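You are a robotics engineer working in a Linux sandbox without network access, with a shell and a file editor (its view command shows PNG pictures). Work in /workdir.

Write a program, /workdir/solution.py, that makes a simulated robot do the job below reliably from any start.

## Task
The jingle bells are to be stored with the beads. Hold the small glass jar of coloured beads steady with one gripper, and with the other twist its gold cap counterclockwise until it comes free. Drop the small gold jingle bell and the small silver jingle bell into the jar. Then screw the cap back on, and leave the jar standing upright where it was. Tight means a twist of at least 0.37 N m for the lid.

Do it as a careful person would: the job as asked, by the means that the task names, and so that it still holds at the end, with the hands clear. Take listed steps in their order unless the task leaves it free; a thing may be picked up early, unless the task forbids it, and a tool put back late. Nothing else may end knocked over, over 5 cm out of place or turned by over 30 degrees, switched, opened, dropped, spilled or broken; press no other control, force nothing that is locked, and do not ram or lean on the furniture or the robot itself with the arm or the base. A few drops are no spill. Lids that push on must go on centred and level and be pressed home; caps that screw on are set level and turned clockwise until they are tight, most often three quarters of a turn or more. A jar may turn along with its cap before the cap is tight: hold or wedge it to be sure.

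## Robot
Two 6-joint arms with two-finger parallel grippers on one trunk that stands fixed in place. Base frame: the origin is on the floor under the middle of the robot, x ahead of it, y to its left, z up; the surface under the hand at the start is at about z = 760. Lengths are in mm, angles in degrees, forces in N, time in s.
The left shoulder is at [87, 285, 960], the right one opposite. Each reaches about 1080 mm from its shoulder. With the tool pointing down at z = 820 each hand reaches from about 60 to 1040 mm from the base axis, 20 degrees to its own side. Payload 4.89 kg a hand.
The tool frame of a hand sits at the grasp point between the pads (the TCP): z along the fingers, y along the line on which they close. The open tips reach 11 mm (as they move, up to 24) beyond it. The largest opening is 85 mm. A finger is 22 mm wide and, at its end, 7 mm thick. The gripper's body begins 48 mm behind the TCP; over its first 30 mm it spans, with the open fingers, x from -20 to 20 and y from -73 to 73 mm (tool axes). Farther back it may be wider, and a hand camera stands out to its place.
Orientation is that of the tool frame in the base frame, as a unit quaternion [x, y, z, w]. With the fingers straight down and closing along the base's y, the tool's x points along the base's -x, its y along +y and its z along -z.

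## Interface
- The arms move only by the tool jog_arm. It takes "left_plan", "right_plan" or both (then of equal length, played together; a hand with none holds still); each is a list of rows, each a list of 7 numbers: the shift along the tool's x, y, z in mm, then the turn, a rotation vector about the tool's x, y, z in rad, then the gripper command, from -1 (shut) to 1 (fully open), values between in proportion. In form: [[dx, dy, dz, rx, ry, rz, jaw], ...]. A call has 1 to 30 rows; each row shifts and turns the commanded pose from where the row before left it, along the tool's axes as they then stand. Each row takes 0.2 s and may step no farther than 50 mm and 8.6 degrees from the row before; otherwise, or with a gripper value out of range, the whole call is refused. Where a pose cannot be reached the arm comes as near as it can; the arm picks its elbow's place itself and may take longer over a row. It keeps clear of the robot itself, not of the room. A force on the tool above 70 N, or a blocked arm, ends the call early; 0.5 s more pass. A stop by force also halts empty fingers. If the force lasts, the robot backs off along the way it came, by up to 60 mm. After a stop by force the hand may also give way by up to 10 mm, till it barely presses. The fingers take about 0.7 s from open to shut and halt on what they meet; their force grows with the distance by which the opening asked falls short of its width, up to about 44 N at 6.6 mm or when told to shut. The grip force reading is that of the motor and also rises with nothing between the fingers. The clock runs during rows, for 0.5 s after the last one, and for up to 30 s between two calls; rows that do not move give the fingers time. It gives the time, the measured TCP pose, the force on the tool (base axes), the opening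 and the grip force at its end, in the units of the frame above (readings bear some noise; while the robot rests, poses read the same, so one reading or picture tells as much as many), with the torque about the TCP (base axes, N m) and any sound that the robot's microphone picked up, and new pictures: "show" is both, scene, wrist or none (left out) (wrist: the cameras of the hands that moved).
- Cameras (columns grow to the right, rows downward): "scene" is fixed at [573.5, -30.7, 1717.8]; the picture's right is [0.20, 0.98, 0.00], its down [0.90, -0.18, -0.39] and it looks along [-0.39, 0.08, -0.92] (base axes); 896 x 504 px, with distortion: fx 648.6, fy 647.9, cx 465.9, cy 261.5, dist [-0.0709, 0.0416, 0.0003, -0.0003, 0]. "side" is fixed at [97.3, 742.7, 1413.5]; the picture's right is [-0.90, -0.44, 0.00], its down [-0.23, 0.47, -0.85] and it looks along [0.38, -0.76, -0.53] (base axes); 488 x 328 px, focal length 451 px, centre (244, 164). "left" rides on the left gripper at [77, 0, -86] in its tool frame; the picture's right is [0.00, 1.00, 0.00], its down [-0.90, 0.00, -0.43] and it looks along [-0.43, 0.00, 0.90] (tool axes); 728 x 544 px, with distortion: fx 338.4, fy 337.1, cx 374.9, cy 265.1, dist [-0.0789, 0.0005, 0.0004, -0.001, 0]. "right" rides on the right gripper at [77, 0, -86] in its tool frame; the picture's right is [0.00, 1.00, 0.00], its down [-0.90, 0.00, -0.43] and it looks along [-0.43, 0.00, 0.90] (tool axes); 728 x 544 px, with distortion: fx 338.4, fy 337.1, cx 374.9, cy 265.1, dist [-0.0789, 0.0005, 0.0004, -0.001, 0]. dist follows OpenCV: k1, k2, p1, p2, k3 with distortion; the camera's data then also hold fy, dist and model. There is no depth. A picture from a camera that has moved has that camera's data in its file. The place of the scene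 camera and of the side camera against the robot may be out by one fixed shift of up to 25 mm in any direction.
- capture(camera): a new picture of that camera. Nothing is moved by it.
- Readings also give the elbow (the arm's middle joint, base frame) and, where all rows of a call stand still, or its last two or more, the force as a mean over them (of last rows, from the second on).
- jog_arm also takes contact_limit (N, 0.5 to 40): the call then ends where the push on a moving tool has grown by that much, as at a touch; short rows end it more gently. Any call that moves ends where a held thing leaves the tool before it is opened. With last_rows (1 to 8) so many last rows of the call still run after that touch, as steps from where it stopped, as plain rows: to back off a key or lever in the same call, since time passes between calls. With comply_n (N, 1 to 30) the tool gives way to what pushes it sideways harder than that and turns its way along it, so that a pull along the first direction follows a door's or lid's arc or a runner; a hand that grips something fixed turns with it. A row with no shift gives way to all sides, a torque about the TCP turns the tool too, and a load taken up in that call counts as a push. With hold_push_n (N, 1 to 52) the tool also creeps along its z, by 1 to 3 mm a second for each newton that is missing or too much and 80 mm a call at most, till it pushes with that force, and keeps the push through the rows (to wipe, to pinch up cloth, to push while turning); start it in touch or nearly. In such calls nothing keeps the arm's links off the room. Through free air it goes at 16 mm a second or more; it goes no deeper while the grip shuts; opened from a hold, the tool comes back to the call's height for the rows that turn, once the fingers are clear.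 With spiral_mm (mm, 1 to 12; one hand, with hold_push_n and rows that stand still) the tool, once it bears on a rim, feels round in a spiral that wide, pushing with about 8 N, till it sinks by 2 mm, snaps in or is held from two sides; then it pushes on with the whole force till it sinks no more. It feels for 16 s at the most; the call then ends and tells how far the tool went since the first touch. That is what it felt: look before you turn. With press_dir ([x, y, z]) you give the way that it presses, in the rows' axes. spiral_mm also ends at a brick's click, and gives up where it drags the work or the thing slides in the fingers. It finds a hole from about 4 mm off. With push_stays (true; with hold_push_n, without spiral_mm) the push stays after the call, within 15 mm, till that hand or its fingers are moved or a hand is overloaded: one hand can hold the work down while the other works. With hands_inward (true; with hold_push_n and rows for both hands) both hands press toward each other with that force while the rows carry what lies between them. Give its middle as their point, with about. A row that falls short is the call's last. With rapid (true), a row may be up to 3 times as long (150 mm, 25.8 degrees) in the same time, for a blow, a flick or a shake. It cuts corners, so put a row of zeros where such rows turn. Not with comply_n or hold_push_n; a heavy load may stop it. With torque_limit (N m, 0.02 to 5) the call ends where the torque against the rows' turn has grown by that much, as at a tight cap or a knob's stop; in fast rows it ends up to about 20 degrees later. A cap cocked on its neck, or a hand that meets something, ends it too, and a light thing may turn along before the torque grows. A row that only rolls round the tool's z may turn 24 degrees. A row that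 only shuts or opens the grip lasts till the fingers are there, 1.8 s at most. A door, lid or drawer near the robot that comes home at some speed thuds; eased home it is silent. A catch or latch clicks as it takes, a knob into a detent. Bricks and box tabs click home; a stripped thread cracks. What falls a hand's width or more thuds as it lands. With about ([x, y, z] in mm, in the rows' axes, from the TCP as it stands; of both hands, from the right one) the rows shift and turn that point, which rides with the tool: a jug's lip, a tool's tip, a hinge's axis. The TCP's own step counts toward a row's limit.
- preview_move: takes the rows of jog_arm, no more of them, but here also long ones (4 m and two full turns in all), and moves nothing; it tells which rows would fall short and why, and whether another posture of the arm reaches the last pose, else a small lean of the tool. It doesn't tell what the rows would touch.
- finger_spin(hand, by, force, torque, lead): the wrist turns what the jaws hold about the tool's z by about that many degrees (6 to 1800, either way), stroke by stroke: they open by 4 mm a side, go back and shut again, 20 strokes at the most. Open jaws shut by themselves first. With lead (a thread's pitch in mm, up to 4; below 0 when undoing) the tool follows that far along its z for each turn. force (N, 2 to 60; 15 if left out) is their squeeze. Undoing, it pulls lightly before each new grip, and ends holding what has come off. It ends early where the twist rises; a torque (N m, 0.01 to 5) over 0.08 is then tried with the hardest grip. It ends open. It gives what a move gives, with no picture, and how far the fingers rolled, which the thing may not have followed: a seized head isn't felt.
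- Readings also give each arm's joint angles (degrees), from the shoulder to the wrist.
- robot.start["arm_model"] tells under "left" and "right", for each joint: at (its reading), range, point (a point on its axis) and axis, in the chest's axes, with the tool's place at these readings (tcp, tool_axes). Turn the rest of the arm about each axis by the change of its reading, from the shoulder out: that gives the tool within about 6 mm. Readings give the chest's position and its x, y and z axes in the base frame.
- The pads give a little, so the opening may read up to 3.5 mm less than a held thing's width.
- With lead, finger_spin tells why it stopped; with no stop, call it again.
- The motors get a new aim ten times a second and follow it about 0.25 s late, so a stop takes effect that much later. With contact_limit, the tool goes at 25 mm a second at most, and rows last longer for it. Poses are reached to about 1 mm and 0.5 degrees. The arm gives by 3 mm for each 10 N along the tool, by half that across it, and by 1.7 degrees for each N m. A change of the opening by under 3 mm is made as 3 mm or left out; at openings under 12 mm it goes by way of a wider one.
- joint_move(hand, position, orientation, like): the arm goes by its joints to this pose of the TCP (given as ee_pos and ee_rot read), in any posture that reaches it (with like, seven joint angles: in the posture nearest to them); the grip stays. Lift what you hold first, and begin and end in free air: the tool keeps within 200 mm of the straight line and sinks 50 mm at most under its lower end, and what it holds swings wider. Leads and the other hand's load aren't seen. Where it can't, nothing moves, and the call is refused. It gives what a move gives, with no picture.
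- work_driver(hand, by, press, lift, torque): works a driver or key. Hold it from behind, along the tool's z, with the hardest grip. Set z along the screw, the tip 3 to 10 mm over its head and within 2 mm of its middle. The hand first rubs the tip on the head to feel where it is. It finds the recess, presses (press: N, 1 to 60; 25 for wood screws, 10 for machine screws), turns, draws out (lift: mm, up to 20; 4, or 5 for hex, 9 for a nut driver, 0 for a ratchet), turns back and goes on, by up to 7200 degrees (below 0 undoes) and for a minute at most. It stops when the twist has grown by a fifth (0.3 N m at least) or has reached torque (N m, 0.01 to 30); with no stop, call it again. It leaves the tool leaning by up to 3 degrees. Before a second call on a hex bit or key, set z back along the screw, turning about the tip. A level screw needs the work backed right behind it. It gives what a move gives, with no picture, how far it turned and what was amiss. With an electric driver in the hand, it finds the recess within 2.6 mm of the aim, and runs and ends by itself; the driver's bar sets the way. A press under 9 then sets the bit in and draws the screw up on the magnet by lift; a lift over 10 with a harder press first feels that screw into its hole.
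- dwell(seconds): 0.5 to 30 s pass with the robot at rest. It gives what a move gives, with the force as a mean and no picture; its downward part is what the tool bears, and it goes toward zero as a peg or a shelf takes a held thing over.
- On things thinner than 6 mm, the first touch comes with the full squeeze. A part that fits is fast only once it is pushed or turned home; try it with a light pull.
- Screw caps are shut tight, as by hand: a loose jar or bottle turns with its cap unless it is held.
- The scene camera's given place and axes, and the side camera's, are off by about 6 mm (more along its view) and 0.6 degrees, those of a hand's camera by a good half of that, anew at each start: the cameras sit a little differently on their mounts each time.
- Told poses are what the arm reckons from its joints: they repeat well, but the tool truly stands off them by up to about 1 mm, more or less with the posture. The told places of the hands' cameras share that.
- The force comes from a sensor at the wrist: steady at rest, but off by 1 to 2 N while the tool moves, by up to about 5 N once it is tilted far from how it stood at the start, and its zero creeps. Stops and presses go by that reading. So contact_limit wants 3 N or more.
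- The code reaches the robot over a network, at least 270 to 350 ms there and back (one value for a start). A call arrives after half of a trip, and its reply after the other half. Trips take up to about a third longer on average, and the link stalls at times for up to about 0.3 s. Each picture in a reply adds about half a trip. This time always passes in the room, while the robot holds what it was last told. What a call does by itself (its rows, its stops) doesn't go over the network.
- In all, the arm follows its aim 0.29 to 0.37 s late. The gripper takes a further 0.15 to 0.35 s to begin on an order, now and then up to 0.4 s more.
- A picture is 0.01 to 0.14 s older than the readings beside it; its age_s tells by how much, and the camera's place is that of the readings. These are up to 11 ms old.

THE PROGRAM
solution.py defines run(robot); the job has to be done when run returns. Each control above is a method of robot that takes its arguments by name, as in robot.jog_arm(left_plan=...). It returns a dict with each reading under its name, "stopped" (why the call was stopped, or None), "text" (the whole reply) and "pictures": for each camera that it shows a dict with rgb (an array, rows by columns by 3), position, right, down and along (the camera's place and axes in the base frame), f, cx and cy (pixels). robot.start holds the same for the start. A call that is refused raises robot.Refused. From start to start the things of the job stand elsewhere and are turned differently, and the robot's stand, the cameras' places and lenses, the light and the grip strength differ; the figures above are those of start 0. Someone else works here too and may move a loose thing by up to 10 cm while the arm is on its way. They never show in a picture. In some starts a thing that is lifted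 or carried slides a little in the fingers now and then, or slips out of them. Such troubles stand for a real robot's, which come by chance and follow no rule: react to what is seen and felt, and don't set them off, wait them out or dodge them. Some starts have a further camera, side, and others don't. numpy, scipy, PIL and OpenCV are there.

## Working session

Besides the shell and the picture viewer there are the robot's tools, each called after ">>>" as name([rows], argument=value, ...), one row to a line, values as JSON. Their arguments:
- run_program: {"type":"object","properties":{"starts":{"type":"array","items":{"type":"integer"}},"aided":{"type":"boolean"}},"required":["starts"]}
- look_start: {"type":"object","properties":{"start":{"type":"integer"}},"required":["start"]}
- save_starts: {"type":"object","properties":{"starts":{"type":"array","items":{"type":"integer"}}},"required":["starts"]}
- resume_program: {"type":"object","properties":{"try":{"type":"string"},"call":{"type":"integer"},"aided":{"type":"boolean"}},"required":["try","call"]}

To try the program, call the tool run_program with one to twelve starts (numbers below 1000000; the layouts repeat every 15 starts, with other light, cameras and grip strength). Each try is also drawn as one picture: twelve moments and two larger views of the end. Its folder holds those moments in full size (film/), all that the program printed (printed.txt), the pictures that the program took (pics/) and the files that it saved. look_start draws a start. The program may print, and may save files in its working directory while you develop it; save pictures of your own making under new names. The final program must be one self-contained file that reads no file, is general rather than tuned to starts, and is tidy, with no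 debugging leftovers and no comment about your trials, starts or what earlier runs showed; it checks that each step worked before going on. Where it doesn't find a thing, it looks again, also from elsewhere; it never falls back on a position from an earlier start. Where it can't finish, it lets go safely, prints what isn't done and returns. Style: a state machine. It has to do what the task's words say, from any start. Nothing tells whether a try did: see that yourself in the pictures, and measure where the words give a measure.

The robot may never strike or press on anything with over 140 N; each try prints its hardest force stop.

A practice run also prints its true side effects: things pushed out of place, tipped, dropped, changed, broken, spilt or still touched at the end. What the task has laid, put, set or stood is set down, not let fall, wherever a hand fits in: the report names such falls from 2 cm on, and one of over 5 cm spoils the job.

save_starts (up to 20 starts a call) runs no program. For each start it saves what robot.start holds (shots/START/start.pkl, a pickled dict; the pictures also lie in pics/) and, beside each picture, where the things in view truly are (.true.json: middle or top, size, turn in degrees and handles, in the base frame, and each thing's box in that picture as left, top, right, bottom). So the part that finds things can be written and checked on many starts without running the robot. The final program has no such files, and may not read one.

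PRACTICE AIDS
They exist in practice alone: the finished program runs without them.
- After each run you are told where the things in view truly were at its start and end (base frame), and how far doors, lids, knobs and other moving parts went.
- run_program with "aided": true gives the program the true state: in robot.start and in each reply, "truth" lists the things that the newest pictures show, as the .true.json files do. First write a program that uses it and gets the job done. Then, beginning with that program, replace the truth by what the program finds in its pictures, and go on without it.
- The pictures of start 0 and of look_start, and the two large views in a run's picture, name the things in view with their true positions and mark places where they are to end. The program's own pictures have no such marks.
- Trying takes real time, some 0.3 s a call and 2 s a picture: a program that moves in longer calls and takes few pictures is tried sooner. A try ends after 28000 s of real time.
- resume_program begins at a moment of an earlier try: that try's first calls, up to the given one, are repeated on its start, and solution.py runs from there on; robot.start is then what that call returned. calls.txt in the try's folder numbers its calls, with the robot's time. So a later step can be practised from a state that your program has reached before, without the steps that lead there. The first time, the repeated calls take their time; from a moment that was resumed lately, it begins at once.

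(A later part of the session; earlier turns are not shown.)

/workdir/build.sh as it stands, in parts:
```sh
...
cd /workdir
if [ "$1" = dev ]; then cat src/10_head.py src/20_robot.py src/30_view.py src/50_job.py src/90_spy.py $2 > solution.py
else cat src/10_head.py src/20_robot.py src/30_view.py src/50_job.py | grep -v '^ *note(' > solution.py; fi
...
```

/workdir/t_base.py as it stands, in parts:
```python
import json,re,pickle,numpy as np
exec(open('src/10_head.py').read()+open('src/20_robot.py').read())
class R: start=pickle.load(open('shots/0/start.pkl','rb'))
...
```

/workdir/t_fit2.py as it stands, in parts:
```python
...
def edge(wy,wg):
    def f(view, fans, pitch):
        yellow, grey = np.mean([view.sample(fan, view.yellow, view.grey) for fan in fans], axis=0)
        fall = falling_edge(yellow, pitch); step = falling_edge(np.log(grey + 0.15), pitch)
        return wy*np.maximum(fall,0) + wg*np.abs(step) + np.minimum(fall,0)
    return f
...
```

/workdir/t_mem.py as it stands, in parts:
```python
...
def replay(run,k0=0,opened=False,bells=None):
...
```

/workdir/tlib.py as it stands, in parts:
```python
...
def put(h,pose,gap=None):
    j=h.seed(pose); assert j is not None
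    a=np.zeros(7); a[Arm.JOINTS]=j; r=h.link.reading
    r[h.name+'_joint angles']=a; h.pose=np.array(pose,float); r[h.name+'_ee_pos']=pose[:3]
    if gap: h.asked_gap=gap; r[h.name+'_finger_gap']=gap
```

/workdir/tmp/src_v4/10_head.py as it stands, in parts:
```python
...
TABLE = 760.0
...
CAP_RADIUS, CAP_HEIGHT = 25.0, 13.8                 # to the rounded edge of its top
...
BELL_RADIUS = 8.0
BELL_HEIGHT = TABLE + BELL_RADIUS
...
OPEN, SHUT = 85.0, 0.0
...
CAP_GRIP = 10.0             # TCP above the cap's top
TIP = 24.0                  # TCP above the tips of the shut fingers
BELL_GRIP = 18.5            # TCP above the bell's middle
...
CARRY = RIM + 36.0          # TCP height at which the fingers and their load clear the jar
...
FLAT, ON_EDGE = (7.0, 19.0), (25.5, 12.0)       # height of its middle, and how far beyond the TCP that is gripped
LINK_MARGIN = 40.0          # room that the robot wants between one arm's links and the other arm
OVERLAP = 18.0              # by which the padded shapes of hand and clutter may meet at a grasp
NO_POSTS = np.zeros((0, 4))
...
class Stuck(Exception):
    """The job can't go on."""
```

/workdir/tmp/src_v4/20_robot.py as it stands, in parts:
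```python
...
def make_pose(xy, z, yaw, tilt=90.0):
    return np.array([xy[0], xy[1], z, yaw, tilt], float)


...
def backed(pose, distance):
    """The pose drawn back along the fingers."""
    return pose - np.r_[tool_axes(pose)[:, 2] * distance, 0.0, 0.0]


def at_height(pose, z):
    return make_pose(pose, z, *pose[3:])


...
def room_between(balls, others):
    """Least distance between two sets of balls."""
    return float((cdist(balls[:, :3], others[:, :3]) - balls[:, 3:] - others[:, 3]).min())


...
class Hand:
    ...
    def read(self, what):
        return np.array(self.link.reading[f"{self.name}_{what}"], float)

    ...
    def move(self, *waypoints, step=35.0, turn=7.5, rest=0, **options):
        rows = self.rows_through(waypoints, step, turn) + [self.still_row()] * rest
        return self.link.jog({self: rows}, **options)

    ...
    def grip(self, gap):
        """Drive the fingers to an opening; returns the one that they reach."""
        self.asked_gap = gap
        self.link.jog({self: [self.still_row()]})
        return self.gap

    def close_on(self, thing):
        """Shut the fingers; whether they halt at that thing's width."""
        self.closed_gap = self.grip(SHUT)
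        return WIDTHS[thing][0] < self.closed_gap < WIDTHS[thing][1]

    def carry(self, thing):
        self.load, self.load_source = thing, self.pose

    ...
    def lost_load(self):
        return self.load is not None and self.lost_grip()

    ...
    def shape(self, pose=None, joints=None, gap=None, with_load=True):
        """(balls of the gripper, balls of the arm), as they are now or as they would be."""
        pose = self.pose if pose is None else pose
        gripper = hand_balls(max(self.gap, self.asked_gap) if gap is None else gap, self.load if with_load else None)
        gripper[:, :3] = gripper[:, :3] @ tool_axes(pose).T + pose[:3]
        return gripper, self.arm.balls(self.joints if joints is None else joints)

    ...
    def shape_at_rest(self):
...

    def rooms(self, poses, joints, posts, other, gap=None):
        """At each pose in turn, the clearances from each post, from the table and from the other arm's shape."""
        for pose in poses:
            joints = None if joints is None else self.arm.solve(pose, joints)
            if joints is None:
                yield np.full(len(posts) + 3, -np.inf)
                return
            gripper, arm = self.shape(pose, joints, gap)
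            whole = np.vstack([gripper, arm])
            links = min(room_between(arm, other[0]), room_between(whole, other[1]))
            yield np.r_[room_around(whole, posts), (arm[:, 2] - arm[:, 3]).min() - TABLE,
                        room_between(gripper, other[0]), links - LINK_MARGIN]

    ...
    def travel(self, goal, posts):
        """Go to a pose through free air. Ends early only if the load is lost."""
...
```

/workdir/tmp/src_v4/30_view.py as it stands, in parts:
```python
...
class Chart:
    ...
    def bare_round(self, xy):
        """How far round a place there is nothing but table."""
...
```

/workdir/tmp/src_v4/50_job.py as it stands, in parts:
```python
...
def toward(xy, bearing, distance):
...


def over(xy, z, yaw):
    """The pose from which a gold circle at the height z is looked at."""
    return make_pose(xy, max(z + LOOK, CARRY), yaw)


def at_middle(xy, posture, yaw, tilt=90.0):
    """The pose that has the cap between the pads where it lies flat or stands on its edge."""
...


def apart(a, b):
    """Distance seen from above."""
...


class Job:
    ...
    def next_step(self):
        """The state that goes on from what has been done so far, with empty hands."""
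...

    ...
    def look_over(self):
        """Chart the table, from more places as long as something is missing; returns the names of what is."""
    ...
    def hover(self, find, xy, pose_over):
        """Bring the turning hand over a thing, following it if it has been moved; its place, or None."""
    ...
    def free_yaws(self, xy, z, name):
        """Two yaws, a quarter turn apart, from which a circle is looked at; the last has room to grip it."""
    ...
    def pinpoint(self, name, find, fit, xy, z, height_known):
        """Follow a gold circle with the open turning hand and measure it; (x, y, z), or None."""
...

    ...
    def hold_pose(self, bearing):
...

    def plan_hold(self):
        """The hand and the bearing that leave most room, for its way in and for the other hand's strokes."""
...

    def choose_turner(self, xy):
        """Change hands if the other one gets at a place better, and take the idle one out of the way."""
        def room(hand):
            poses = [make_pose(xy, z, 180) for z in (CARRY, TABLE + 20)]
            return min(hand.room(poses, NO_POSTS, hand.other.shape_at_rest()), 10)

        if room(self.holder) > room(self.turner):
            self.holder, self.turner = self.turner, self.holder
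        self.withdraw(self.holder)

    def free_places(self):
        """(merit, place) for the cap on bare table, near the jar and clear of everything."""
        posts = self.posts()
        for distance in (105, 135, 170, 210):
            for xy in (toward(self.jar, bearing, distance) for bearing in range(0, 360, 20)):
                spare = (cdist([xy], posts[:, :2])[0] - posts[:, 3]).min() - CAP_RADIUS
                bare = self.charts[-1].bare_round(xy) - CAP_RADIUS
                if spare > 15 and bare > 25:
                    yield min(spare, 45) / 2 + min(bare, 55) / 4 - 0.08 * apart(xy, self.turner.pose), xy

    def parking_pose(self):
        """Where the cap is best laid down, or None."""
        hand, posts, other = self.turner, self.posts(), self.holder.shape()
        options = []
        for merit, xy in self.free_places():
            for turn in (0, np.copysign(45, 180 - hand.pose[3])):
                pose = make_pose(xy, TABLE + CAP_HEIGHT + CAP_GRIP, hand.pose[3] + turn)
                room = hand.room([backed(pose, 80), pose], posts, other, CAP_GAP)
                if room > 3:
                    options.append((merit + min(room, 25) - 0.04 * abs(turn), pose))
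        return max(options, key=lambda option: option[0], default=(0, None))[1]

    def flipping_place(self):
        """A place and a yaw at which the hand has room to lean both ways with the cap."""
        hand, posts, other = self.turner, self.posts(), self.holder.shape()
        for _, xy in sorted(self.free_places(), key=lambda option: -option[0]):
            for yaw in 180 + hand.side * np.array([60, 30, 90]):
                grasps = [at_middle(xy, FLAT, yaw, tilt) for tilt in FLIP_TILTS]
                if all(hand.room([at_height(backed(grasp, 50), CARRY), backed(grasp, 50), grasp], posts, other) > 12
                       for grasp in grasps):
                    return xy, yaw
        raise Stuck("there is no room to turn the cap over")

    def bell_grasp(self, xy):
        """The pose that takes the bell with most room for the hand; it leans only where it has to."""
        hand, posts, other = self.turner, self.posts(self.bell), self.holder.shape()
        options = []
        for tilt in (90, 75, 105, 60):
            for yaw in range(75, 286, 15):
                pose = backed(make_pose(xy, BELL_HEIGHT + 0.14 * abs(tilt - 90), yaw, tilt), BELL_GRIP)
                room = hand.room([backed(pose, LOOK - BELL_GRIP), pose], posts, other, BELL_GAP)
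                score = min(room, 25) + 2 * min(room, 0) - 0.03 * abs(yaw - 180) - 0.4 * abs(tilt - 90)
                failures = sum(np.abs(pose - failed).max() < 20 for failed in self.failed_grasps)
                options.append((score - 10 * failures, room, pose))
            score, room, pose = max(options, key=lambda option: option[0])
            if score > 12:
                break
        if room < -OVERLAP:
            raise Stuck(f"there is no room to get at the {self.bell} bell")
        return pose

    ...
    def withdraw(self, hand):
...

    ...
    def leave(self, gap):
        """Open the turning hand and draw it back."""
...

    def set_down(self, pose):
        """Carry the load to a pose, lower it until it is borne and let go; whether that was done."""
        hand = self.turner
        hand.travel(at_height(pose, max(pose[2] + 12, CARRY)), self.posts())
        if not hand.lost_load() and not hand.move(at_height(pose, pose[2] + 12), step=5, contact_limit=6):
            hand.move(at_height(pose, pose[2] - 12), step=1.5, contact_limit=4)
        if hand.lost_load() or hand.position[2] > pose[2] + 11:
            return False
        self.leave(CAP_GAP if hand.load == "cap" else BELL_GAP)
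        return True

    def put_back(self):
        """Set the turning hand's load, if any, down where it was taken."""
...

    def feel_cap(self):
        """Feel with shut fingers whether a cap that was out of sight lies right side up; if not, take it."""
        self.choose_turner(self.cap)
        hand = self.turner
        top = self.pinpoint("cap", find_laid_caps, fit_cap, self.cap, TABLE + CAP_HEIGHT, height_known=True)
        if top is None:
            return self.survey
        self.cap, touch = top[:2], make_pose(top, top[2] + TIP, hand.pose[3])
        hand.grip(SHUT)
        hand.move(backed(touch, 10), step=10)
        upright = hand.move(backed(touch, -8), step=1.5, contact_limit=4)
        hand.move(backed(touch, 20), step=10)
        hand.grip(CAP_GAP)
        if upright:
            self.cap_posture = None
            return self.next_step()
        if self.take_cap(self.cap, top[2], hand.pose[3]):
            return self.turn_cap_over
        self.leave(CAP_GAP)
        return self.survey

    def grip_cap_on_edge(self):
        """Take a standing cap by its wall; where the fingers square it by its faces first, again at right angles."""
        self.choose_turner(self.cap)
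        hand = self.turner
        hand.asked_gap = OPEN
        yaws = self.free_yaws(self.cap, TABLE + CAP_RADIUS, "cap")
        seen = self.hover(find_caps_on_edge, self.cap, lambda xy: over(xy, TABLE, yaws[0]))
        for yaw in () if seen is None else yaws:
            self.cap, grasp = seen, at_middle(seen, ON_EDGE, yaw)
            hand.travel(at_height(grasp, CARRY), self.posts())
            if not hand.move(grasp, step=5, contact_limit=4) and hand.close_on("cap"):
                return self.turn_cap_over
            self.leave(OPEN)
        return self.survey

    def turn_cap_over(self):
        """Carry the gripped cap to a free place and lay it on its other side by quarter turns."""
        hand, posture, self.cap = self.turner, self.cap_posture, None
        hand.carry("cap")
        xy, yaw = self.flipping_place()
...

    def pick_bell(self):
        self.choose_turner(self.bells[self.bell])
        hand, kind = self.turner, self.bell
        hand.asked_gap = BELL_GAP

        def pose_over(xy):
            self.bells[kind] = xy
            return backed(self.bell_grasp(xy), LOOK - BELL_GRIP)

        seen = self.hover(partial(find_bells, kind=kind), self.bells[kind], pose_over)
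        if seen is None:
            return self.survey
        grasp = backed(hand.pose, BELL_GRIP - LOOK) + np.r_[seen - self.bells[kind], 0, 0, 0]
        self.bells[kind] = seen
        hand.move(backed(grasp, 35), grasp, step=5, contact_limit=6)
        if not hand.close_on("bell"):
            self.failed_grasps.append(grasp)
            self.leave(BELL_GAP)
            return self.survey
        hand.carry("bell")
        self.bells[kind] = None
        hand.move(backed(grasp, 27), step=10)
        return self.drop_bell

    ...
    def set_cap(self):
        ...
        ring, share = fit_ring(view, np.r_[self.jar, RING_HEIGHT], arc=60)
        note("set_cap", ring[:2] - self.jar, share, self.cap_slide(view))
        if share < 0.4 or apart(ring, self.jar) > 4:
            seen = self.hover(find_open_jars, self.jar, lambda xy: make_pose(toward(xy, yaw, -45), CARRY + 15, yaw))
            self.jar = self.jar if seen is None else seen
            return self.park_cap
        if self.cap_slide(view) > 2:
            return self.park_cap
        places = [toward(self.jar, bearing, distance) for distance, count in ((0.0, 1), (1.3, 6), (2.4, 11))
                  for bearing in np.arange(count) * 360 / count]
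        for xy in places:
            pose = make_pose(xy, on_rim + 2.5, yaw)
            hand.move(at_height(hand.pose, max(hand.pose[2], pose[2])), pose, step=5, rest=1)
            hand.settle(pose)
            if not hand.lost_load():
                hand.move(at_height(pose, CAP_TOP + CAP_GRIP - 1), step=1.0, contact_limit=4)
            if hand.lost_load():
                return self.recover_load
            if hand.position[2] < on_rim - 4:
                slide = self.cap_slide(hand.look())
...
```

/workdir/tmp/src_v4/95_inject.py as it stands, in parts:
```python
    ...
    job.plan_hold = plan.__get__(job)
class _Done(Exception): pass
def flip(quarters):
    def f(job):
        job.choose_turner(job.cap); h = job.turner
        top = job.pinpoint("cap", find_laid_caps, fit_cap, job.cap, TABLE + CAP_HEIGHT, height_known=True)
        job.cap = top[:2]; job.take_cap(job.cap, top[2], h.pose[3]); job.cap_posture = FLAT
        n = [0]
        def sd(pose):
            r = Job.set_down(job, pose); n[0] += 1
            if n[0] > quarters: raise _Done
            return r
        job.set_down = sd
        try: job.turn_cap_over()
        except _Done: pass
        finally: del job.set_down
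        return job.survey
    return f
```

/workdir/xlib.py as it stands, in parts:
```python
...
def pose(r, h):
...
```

```bash
cd /workdir && cat t_mem.py | head -50 && python3 - <<'E'
p='src/20_robot.py'; s=open(p).read()
s=s.replace('''            whole = np.vstack([gripper, arm])
            links = min(room_between(arm, other[0]), room_between(whole, other[1]))
''','''            whole, upper_arm = np.vstack([gripper, arm]), arm[:len(arm) // 3]
            links = min(room_between(arm, other[0]), room_between(whole, other[1]), room_between(gripper, upper_arm))
''')
s=s.replace('"""At each pose in turn, the clearances from each post, from the table and from the other arm\'s shape."""','"""At each pose in turn, the clearances from each post, from the table and from the robot itself."""')
open(p,'w').write(s)
p='src/10_head.py'; s=open(p).read()
s=s.replace("# room that the robot wants between one arm's links and the other arm","# room that the robot keeps round its links")
open(p,'w').write(s)

p='src/50_job.py'; s=open(p).read()
a,b=s.index("    def feel_cap(self):"),s.index("    def pick_bell(self):")
s=s[:a]+'''    def feel_cap(self):
        """Feel with shut fingers whether a cap that was out of sight lies right side up."""
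        self.choose_turner(self.cap)
        hand = self.turner
        top = self.pinpoint("cap", find_laid_caps, fit_cap, self.cap, TABLE + CAP_HEIGHT, height_known=True)
        if top is None:
            return self.survey
        self.cap, touch = top[:2], make_pose(top, top[2] + TIP, hand.pose[3])
        hand.grip(SHUT)
        hand.move(backed(touch, 10), step=10)
        upright = hand.move(backed(touch, -8), step=1.5, contact_limit=4)
        hand.move(backed(touch, 20), step=10)
        if not upright:
            return self.tip_cap
        self.cap_posture = None
        return self.next_step()

    def find_standing_cap(self):
        """A cap on its edge may have rolled; follow it."""
        self.choose_turner(self.cap)
        self.turner.asked_gap = OPEN
        self.cap = self.hover(find_caps_on_edge, self.cap, lambda xy: backed(self.cap_grasps(xy)[0], 70))
        return self.survey if self.cap is None else self.tip_cap

    def tip_cap(self):
        """Give a fallen cap a quarter turn: from its back onto its edge, or from there onto a face."""
        hand, posture = self.turner, self.cap_posture
        hand.asked_gap = OPEN
        for grasp in self.cap_grasps(self.cap):
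            hand.travel(backed(grasp, 50), self.posts())
            if not hand.move(grasp, step=5, contact_limit=5) and hand.close_on("cap"):
                break
            self.leave(OPEN)
        else:
            return self.survey
        hand.carry("cap")
        self.cap, self.cap_posture = None, ON_EDGE if posture == FLAT else FLAT
        xy, yaw = self.tipping_place()
        hand.move(at_height(grasp, grasp[2] + 20), step=10)
        if hand.lost_load() or not self.set_down(at_middle(xy, self.cap_posture[0], posture[1], yaw, TIP_TILTS[1])):
            self.put_back()
            return self.survey
        self.cap = xy
        return self.next_step()

'''+s[b:]
a,b=s.index("    def flipping_place(self):"),s.index("    def bell_grasp(self, xy):")
s=s[:a]+'''    def cap_grasps(self, xy):
        """Leaning poses that take a fallen cap, the likelier first. One on its edge has to be met by its wall:
        where the fingers square it by its faces instead, the next pose, at right angles, does that."""
        hand, posts, other = self.turner, self.posts("cap"), self.holder.shape()
        grasps = {yaw: at_middle(xy, *self.cap_posture, yaw, TIP_TILTS[0]) for yaw in range(30, 331, 15)}
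        merits = {yaw: min(hand.room([backed(grasp, 70), grasp], posts, other), 10) - 0.03 * abs(yaw - hand.pose[3])
                  for yaw, grasp in grasps.items()}
        first = max(merits, key=merits.get)
        second = max((yaw for yaw in merits if abs(yaw - first) == 90), key=merits.get)
        if merits[first] < -OVERLAP:
            raise Stuck("there is no room to get at the cap")
        return [grasps[yaw] for yaw in (first, second) if merits[yaw] >= -OVERLAP]

    def tipping_place(self):
        """A place and a yaw at which the hand has room to lean both ways with the cap."""
        hand, posts, other = self.turner, self.posts(), self.holder.shape()
        options = []
        for merit, xy in self.free_places():
            for yaw in 180 + hand.side * np.array([30, 60, 90]):
                ends = [at_middle(xy, *FLAT, yaw, tilt) for tilt in TIP_TILTS]
                room = min(hand.room([backed(end, 70), end], posts, other, OPEN) for end in ends)
                options.append((merit + min(room, 15) - 0.05 * abs(yaw - hand.pose[3]), room, xy, yaw))
        free = [option for option in options if option[1] > 0]
        if not free:
            raise Stuck("there is no room to turn the cap over")
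        return max(free, key=lambda option: option[0])[2:]

'''+s[b:]
open(p,'w').write(s)
E
grep -n "at_middle\|FLIP_TILTS\|grip_cap_on_edge\|turn_cap_over" src/*.py
```

```text
import sys,time,resource,glob,json
from tlib import *
from plog import pics
from cam import load
def replay(run,k0=0,opened=False,bells=None):
    job=Job(Fake(0)); job.opened=opened
    if bells is not None: job.bells={b:None for b in bells}
    P=[e for e in pics(run) if e['tag']=='survey']; first=P[:8]; P=P[k0:]
    def shots_of(Q):
        shots={h:[] for h in job.link.hands}
        for k in range(4):
            es=Q[2*k:2*k+2]
            for e in es:
                h=[h for h in job.link.hands if h.name==e['cam']][0]
                put(h,make_pose(e['pos'],e['pos'][2],180))
            for e in es:
                h=[h for h in job.link.hands if h.name==e['cam']][0]
                shots[h].append((load(e['file']),np.vstack([h.shape(with_load=False)[0],*h.other.shape()])))
        return shots
    shots=shots_of(first)
    for h in shots: h.camera_offset=camera_offset([View(*s) for s in shots[h]],h.position,h.axes,h.gap)
    def sweep(a,b):
        Q=[P.pop(0) for _ in range(8)]; shots=shots_of(Q); job.truth=Q[-1]['things']
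        return [[View(*s,h.axes@h.camera_offset) for s in shots[h]] for h in shots]
    job.sweep=sweep
    return job
if __name__=='__main__':
  for run in sys.argv[1:]:
    job=replay(run); t=time.process_time()
    print(job.look_over(),job.jar.round(),{k:v.round() for k,v in job.bells.items()},len(job.clutter),end=' ')
    h,b=job.plan_hold(); job.holder,job.turner=h,h.other; job.bearing=b
    put(h,job.hold_pose(b),59); put(h.other,make_pose(job.jar,CARRY,b+45),50); job.cap_top=None
    print(job.parking_pose().round(),round(time.process_time()-t,1),'s',resource.getrusage(0).ru_maxrss//1024,'MB')
src/10_head.py:53:FLIP_TILTS = 115.0, 25.0    # between which a fallen cap is given a quarter turn
src/50_job.py:14:def at_middle(xy, posture, yaw, tilt=90.0):
src/50_job.py:65:            return self.feel_cap if self.cap_posture == FLAT else self.grip_cap_on_edge
src/50_job.py:313:        grasps = {yaw: at_middle(xy, *self.cap_posture, yaw, TIP_TILTS[0]) for yaw in range(30, 331, 15)}
src/50_job.py:328:                ends = [at_middle(xy, *FLAT, yaw, tilt) for tilt in TIP_TILTS]
src/50_job.py:556:        if hand.lost_load() or not self.set_down(at_middle(xy, self.cap_posture[0], posture[1], yaw, TIP_TILTS[1])):
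src/90_spy.py:59:for _n in ('survey recover_load feel_cap grip_cap_on_edge turn_cap_over hold_jar aim_at_cap unscrew park_cap pick_bell drop_bell check_bell measure_neck fetch_cap set_cap check_cap tighten check_tight finish ' + globals().get('MORE_STATES', '')).split(): _wrap(_n, True)
src/95_inject.py:72:        try: job.turn_cap_over()
```

```bash
cd /workdir && python3 - <<'E'
import re
p='src/10_head.py'; s=open(p).read()
s=s.replace("TIP = 24.0                  # TCP above","FINGERTIP = 24.0            # TCP above")
s=s.replace("FLIP_TILTS = 115.0, 25.0    # between","TIP_TILTS = 115.0, 25.0     # between")
open(p,'w').write(s)
p='src/50_job.py'; s=open(p).read()
s=s.replace('''def at_middle(xy, posture, yaw, tilt=90.0):
    """The pose that has the cap between the pads where it lies flat or stands on its edge."""
    return backed(make_pose(xy, TABLE + posture[0], yaw, tilt), posture[1])
''','''def at_middle(xy, height, beyond, yaw, tilt):
    """The pose that has the middle of a thing on the table so far beyond the TCP."""
    return backed(make_pose(xy, TABLE + height, yaw, tilt), beyond)
''')
s=s.replace("top[2] + TIP,","top[2] + FINGERTIP,").replace("else self.grip_cap_on_edge","else self.find_standing_cap")
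s=s.replace("bare = self.charts[-1].bare_round(xy) - CAP_RADIUS","bare = max(chart.bare_round(xy) for chart in self.charts) - CAP_RADIUS")
s=s.replace("pose = backed(make_pose(xy, BELL_HEIGHT + 0.14 * abs(tilt - 90), yaw, tilt), BELL_GRIP)","pose = at_middle(xy, BELL_RADIUS + 0.14 * abs(tilt - 90), BELL_GRIP, yaw, tilt)")
s=s.replace("hand.travel(at_height(pose, max(pose[2] + 12, CARRY)), self.posts())","hand.travel(at_height(pose, max(pose[2] + 25, hand.pose[2])), self.posts())")
open(p,'w').write(s)
p='src/90_spy.py'; s=open(p).read()
s=s.replace("grip_cap_on_edge turn_cap_over","find_standing_cap tip_cap").replace("flipping_place","tipping_place cap_grasps")
open(p,'w').write(s)
p='src/95_inject.py'; s=open(p).read()
s=s[:s.index("class _Done")]+'''def flip(quarters):
    def f(job):
        job.choose_turner(job.cap); h = job.turner
        top = job.pinpoint("cap", find_laid_caps, fit_cap, job.cap, TABLE + CAP_HEIGHT, height_known=True)
        job.cap = top[:2]; job.cap_posture = FLAT
        r = job.tip_cap()
        return r if quarters == 2 else job.survey
    return f
'''
open(p,'w').write(s)
E
cat tlib.py | head -30; for r in runs/016_start6[6-9] runs/016_start7[0-6] runs/015_start{45,48,50,56,57,58,59,60,62,65}; do echo -n "$r "; grep -m1 plan_hold $r/log.txt | cut -c16-60 | tr '\n' ' '; grep -m1 parking_pose $r/log.txt | cut -c18-70; done > tmp/old_plan.txt; cat > t_tip.py <<'E'
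from t_mem import *
for run in sys.argv[1:]:
    job=replay(run); job.look_over()
    h,b=job.plan_hold(); job.holder,job.turner=h,h.other; job.bearing=b
    put(h,job.hold_pose(b),59); put(h.other,make_pose(job.jar,CARRY,b+45),50); job.cap_top=None
    p=job.parking_pose(); print(run,h.name,b,p.round(),end=' ')
    for hand in job.link.hands:
        job.turner,job.holder=hand,hand.other; put(hand.other,hand.other.rest,85); put(hand,p,50); t=time.process_time()
        try: xy,yaw=job.tipping_place(); print(hand.name[0],xy.round(),yaw,end=' ')
        except Stuck: print(hand.name[0],'NONE',end=' ')
    print(round(time.process_time()-t,1))
E
(python3 t_tip.py runs/016_start6[6-9] runs/016_start7[0-2] > tmp/o1.txt 2>&1 &  python3 t_tip.py runs/016_start7[346] runs/015_start{45,48,50,62} runs/014_start49 > tmp/o2.txt 2>&1; wait); cat tmp/o1.txt tmp/o2.txt; grep -v "start5[6-9]\|start6[05]" tmp/old_plan.txt
```

```text
"""offline Job with a fake robot"""
import pickle,numpy as np
def note(*a): pass
exec(''.join(open(f'src/{f}.py').read() for f in('10_head','20_robot','30_view','50_job')))
class Fake:
    Refused=KeyError
    def __init__(s,n=0): s.start=pickle.load(open(f'shots/{n}/start.pkl','rb'))
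def put(h,pose,gap=None):
    j=h.seed(pose); assert j is not None
    a=np.zeros(7); a[Arm.JOINTS]=j; r=h.link.reading
    r[h.name+'_joint angles']=a; h.pose=np.array(pose,float); r[h.name+'_ee_pos']=pose[:3]
    if gap: h.asked_gap=gap; r[h.name+'_finger_gap']=gap
runs/016_start66 left 232.5 [364.  28. 784. 278.  90.] l [411. 142.] 270 r [260. -37.] 120 0.5
runs/016_start67 left 232.5 [306. 142. 784. 232.  90.] l [284. 188.] 240 r [281.  32.] 120 0.6
runs/016_start68 left 232.5 [ 360. -137.  784.  278.   90.] l [360.  96.] 270 r [ 360. -137.] 90 0.3
runs/016_start69 left 240.0 [396. 135. 784. 285.  90.] l [419. 116.] 240 r [419. 289.] 150 0.6
runs/016_start70 left 232.5 [364. 158. 784. 232.  90.] l [342. 204.] 240 r [309. 100.] 120 0.5
runs/016_start71 left 232.5 [399.  99. 784. 278.  90.] l [453.  -5.] 240 r NONE 0.5
runs/016_start72 left 217.5 [ 331. -233.  784.  262.   90.] l [ 387. -205.] 240 r [ 331. -233.] 90 0.5
runs/016_start73 left 232.5 [406.  10. 784. 278.  90.] l [421. -16.] 240 r [324. -67.] 120 0.7
runs/016_start74 left 232.5 [333.  25. 784. 278.  90.] l [339.  -5.] 210 r [352. -79.] 120 0.5
runs/016_start76 left 232.5 [293. 153. 784. 232.  90.] l [271. 199.] 240 r [293. -29.] 120 0.4
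runs/015_start45 left 255.0 [287. -57. 784. 300.  90.] Traceback (most recent call last):
  File "/workdir/t_tip.py", line 8, in <module>
    job.turner,job.holder=hand,hand.other; put(hand.other,hand.other.rest,85); put(hand,p,50); t=time.process_time()
                                                                               ~~~^^^^^^^^^^^
  File "/workdir/tlib.py", line 9, in put
    j=h.seed(pose); assert j is not None
                           ^^^^^^^^^^^^^
AssertionError
runs/016_start66 ['left', np.float64(232.5)]  [301.57, -6.32, 783.8, 277.5, 90.0]
runs/016_start67 ['left', np.float64(232.5)]  [358.34, 50.42, 783.8, 277.5, 90.0]
runs/016_start68 ['left', np.float64(232.5)]  [344.06, -111.64, 783.8, 277.5, 90.0]
runs/016_start69 ['left', np.float64(240.0)]  [395.34, 136.01, 783.8, 285.0, 90.0]
runs/016_start70 ['left', np.float64(232.5)]  [363.37, 158.19, 783.8, 232.5, 90.0]
runs/016_start71 ['left', np.float64(232.5)]  [399.82, 98.81, 783.8, 277.5, 90.0]
runs/016_start72 ['left', np.float64(217.5)]  [331.33, -235.26, 783.8, 262.5, 90.0]
runs/016_start73 ['left', np.float64(232.5)]  [370.65, -2.88, 783.8, 277.5, 90.0]
runs/016_start74 ['left', np.float64(232.5)]  [331.8, 23.59, 783.8, 277.5, 90.0]
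runs/016_start76 ['left', np.float64(232.5)]  [291.79, 153.07, 783.8, 232.5, 90.0]
runs/015_start45 ['left', np.float64(255.0)]  [287.01, -55.92, 783.8, 300.0, 90.0]
runs/015_start48 ['left', np.float64(247.5)]  [413.31, 168.01, 783.8, 292.5, 90.0]
runs/015_start50 ['left', np.float64(232.5)]  [381.52, 91.64, 783.8, 277.5, 90.0]
runs/015_start62 ['left', np.float64(232.5)]  [409.97, -38.4, 783.8, 277.5, 90.0]
```

```bash
cd /workdir && python3 - <<'E'
p='src/50_job.py'; s=open(p).read()
s=s.replace('''def over(xy, z, yaw):''','''def rings(xy, *sizes):
    """Places on rings round a place; each size is a radius and a number of places."""
    return [toward(xy, bearing, radius) for radius, count in sizes for bearing in np.arange(count) * 360 / count]


def over(xy, z, yaw):''')
a,b=s.index("    def free_places(self):"),s.index("    def parking_pose(self):")
s=s[:a]+'''    def free_places(self, near):
        """(merit, place) for the cap on bare table, clear of everything."""
        posts = self.posts("cap")
        for xy in rings(near, (0, 1), (55, 9), (105, 18), (135, 18), (170, 18), (210, 18)):
            spare = (cdist([xy], posts[:, :2])[0] - posts[:, 3]).min() - CAP_RADIUS
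            bare = max(chart.bare_round(xy) for chart in self.charts) - CAP_RADIUS
            if spare > 15 and bare > 25:
                yield min(spare, 45) / 2 + min(bare, 55) / 4 - 0.08 * apart(xy, near), xy

'''+s[b:]
s=s.replace('''        for merit, xy in self.free_places():
            for turn in''','''        for merit, xy in self.free_places(self.jar):
            for turn in''')
s=s.replace('''        hand, posts, other = self.turner, self.posts(), self.holder.shape()
        options = []
        for merit, xy in self.free_places():
            for yaw in 180 + hand.side * np.array([30, 60, 90]):''','''        hand, posts, other = self.turner, self.posts("cap"), self.holder.shape()
        options = []
        for merit, xy in self.free_places(self.cap):
            for yaw in 180 + hand.side * np.array([0, 30, 60, 90, 120]):''')
s=s.replace('''        hand.asked_gap = OPEN
        for grasp in self.cap_grasps(self.cap):''','''        hand.asked_gap = OPEN
        xy, yaw = self.tipping_place()
        for grasp in self.cap_grasps(self.cap):''')
s=s.replace('''        xy, yaw = self.tipping_place()
        hand.move(at_height(grasp''','''        hand.move(at_height(grasp''')
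s=s.replace('''        places = [toward(self.jar, bearing, distance) for distance, count in ((0.0, 1), (1.3, 6), (2.4, 11))
                  for bearing in np.arange(count) * 360 / count]
        for xy in places:
''','''        for xy in rings(self.jar, (0.0, 1), (1.3, 6), (2.4, 11)):
''')
open(p,'w').write(s)
E
cat > t_tip.py <<'E'
from t_mem import *
rng=np.random.default_rng(0)
for run in sys.argv[1:]:
    job=replay(run); job.look_over(); job.cap_top=None; job.cap_posture=FLAT; out=[]; job.withdraw=lambda h: put(h,h.rest,85)
    for k in range(24):
        xy=job.jar+rng.uniform(-200,200,2)
        P=job.posts('cap')
        if job.charts[0].bare_round(xy)<26 or (cdist([xy],P[:,:2])[0]-P[:,3]).min()<26: continue
        job.cap=xy; job.turner,job.holder=job.link.hands[::-1]; put(job.holder,job.holder.rest,85); job.choose_turner(xy); hand=job.turner
        t=time.process_time()
        try:
            y=job.free_yaws(xy,TABLE+CAP_HEIGHT,'cap'); put(hand,make_pose(xy,820,y[1]),0)
            g=job.cap_grasps(xy); p,yaw=job.tipping_place(); out.append('%s%.0f'%(hand.name[0],apart(p,xy)))
        except Stuck as e: out.append(hand.name[0]+str(xy.round())+str(e)[13:28])
    print(run[-2:],*out,round(time.process_time()-t,1),'s')
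E
(python3 t_tip.py runs/016_start6[6-9] runs/016_start7[0-2] > tmp/o1.txt 2>&1 &  python3 t_tip.py runs/016_start7[346] runs/015_start{45,48,50,62} runs/014_start49 > tmp/o2.txt 2>&1; wait); cat tmp/o1.txt tmp/o2.txt
```

```text
66 r170 r[409. 261.]oom to turn the r210 r[301. 270.]oom to turn the r55 r55 r105 r210 r210 r210 r210 r210 r170 r[278. 251.]oom to turn the r210 r210 r210 r[240. 252.]oom to get at t 0.1 s
67 r[245. 275.]oom to get at t r105 r[391. 260.]oom to turn the r55 r105 r170 r105 r135 r105 l0 r[423. 256.]oom to turn the r55 r210 0.9 s
68 r105 r105 r55 r0 r0 r170 r55 r55 r55 r0 0.9 s
69 r[279. 366.]oom to get at t r[282. 334.]oom to get at t r105 r170 r105 r55 l0 l0 r55 r55 r135 r[274. 367.]oom to get at t 0.1 s
70 r210 r170 r55 r[469. 255.]oom to turn the r55 r135 r[304. 116.]oom to turn the r55 r[472. 274.]oom to turn the r105 r170 l0 1.0 s
71 r[290. 387.]oom to get at t r[243. 336.]oom to get at t r210 r210 r210 r135 r55 r[273. 284.]oom to turn the l55 l0 0.9 s
72 l[ 256. -309.]oom to get at t r105 r0 r105 r55 r55 l[ 263. -296.]oom to get at t r55 r0 r55 r55 l[ 233. -337.]oom to get at t 0.1 s
73 r105 r135 r[371. 275.]oom to turn the r170 r105 r135 r105 r210 r135 r210 r170 r105 r135 r170 r105 r105 l0 r135 0.8 s
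74 r105 r135 r55 r55 r135 l0 r210 r170 r105 l105 l0 r55 0.9 s
76 r[257. 342.]oom to get at t r135 r135 r105 r210 l0 r105 r135 r210 r170 r210 r105 r105 r135 r170 r135 r210 0.5 s
45 r210 r135 r210 r[350. 251.]oom to turn the l55 r[292. 258.]oom to turn the r0 r[422. 243.]oom to turn the r[525. 159.]oom to turn the r105 0.6 s
48 r0 r55 r135 r55 r55 r105 r55 r55 r170 r55 r135 r170 0.9 s
50 r55 r[382. 179.]oom to turn the r[319. 303.]oom to turn the r210 r[340. 254.]oom to turn the r170 r210 r55 r[354. 279.]oom to turn the l0 r170 r[258. 239.]oom to get at t r105 r[402. 219.]oom to turn the 1.0 s
62 r105 r0 r105 r55 r55 r105 r105 r105 r55 r55 r55 r55 r105 0.9 s
49 r210 r170 r55 r170 l0 r210 r105 r55 r210 r55 r55 r55 r210 r105 0.9 s
```

```bash
cd /workdir && python3 - <<'E'
p='src/50_job.py'; s=open(p).read()
a,b=s.index("    def choose_turner(self, xy):"),s.index("    def free_places(self, near):")
s=s[:a]+'''    def choose_turner(self, xy, leaning=False):
        """Change hands if the other one gets at a place better, and take the idle one out of the way.
        A hand that is to lean far does so best on its own side."""
        def merit(hand):
            poses = [make_pose(xy, z, 180) for z in (CARRY, TABLE + 20)]
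            room = min(hand.room(poses, NO_POSTS, hand.other.shape_at_rest()), 10)
            return room + leaning * (0.03 * hand.side * xy[1] + (hand is self.turner))

        if merit(self.holder) > merit(self.turner):
            self.holder, self.turner = self.turner, self.holder
        self.withdraw(self.holder)

'''+s[b:]
s=s.replace('''right side up."""
        self.choose_turner(self.cap)''','''right side up."""
        self.choose_turner(self.cap, leaning=True)''').replace('''follow it."""
        self.choose_turner(self.cap)''','''follow it."""
        self.choose_turner(self.cap, leaning=True)''')
open(p,'w').write(s)
E
sed -i 's/job.choose_turner(xy)/job.choose_turner(xy,True)/' t_tip.py; sed -i 's/job.choose_turner(job.cap);/job.choose_turner(job.cap, True);/' src/95_inject.py
(python3 t_tip.py runs/016_start6[6-9] runs/016_start7[0-2] > tmp/o1.txt 2>&1 &  python3 t_tip.py runs/016_start7[346] runs/015_start{45,48,50,62} runs/014_start49 > tmp/o2.txt 2>&1; wait); cat tmp/o1.txt tmp/o2.txt
```

```text
66 r170 l55 l55 r[301. 270.]oom to turn the r55 r55 r105 l55 l55 l135 l55 l55 l170 r[278. 251.]oom to turn the l55 l105 l105 r[240. 252.]oom to get at t 0.1 s
67 r[245. 275.]oom to get at t r105 l55 r55 l105 l55 l55 r135 r105 l0 l55 l55 r210 1.0 s
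68 l55 r105 l0 r0 r0 r170 r55 r55 r55 r0 1.1 s
69 r[279. 366.]oom to get at t r[282. 334.]oom to get at t l105 r170 l0 l55 l0 l0 l55 l55 l0 r[274. 367.]oom to get at t 0.1 s
70 r210 l105 r55 l55 l55 r135 l0 r55 l55 l55 l0 l0 1.0 s
71 r[290. 387.]oom to get at t r[243. 336.]oom to get at t l105 l105 l105 l0 r55 r[273. 284.]oom to turn the l55 l0 0.9 s
72 l[ 256. -309.]oom to get at t r105 r0 r105 r55 r55 l[ 263. -296.]oom to get at t r55 r0 r55 r55 l[ 233. -337.]oom to get at t 0.1 s
73 r105 l55 l0 r135 r105 r135 l105 l105 l55 l105 l55 l55 l0 l135 l55 l105 l0 l55 0.8 s
74 l105 r135 r55 l0 r135 l0 l55 l55 l55 l105 l0 l55 1.0 s
76 r[257. 342.]oom to get at t l170 l135 l135 l55 l0 r105 r135 r210 r170 l105 l135 l170 l170 l105 l170 r210 0.6 s
45 l0 r135 r210 l55 l55 r[292. 258.]oom to turn the r0 l55 l105 l170 0.6 s
48 l55 l55 r135 l55 l55 l55 l55 l105 l135 l55 r135 r170 1.0 s
50 l0 l0 r[319. 303.]oom to turn the r210 l0 l55 l105 r55 l0 l0 l0 r[258. 239.]oom to get at t l55 l55 0.9 s
62 r105 l0 l55 l0 l55 r105 l55 r105 r55 r55 r55 r55 r105 0.9 s
49 l170 r170 l55 r170 l0 l105 l105 l55 l55 l55 l55 l55 r210 l105 0.9 s
```

```bash
cd /workdir && sed -i 's/(170, 18), (210, 18)):/(170, 18), (210, 18), (280, 18)):/' src/50_job.py && cat > tmp/f2.py <<'E'
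FAULTS = {
 (354,61): [('before','pick_bell',flip(1))],
 (397,154): [('before','pick_bell',flip(1))],
 (307,47): [('before','measure_neck',flip(2))],
 (228,-148): [('before','pick_bell',flip(2))],
 (283,97): [('slip','park_cap',lambda d,z: d>95)],
 (418,203): [('before','pick_bell',flip(2))],
 (314,204): [('slip','park_cap',lambda d,z: d>60), ('slip','set_cap',lambda d,z: d<70)],
 (468,157): [('slip','set_cap',lambda d,z: d<40), ('before','fetch_cap',flip(1))],
}
E
./build.sh dev "src/95_inject.py tmp/f2.py"
```

```text
(no output)
```

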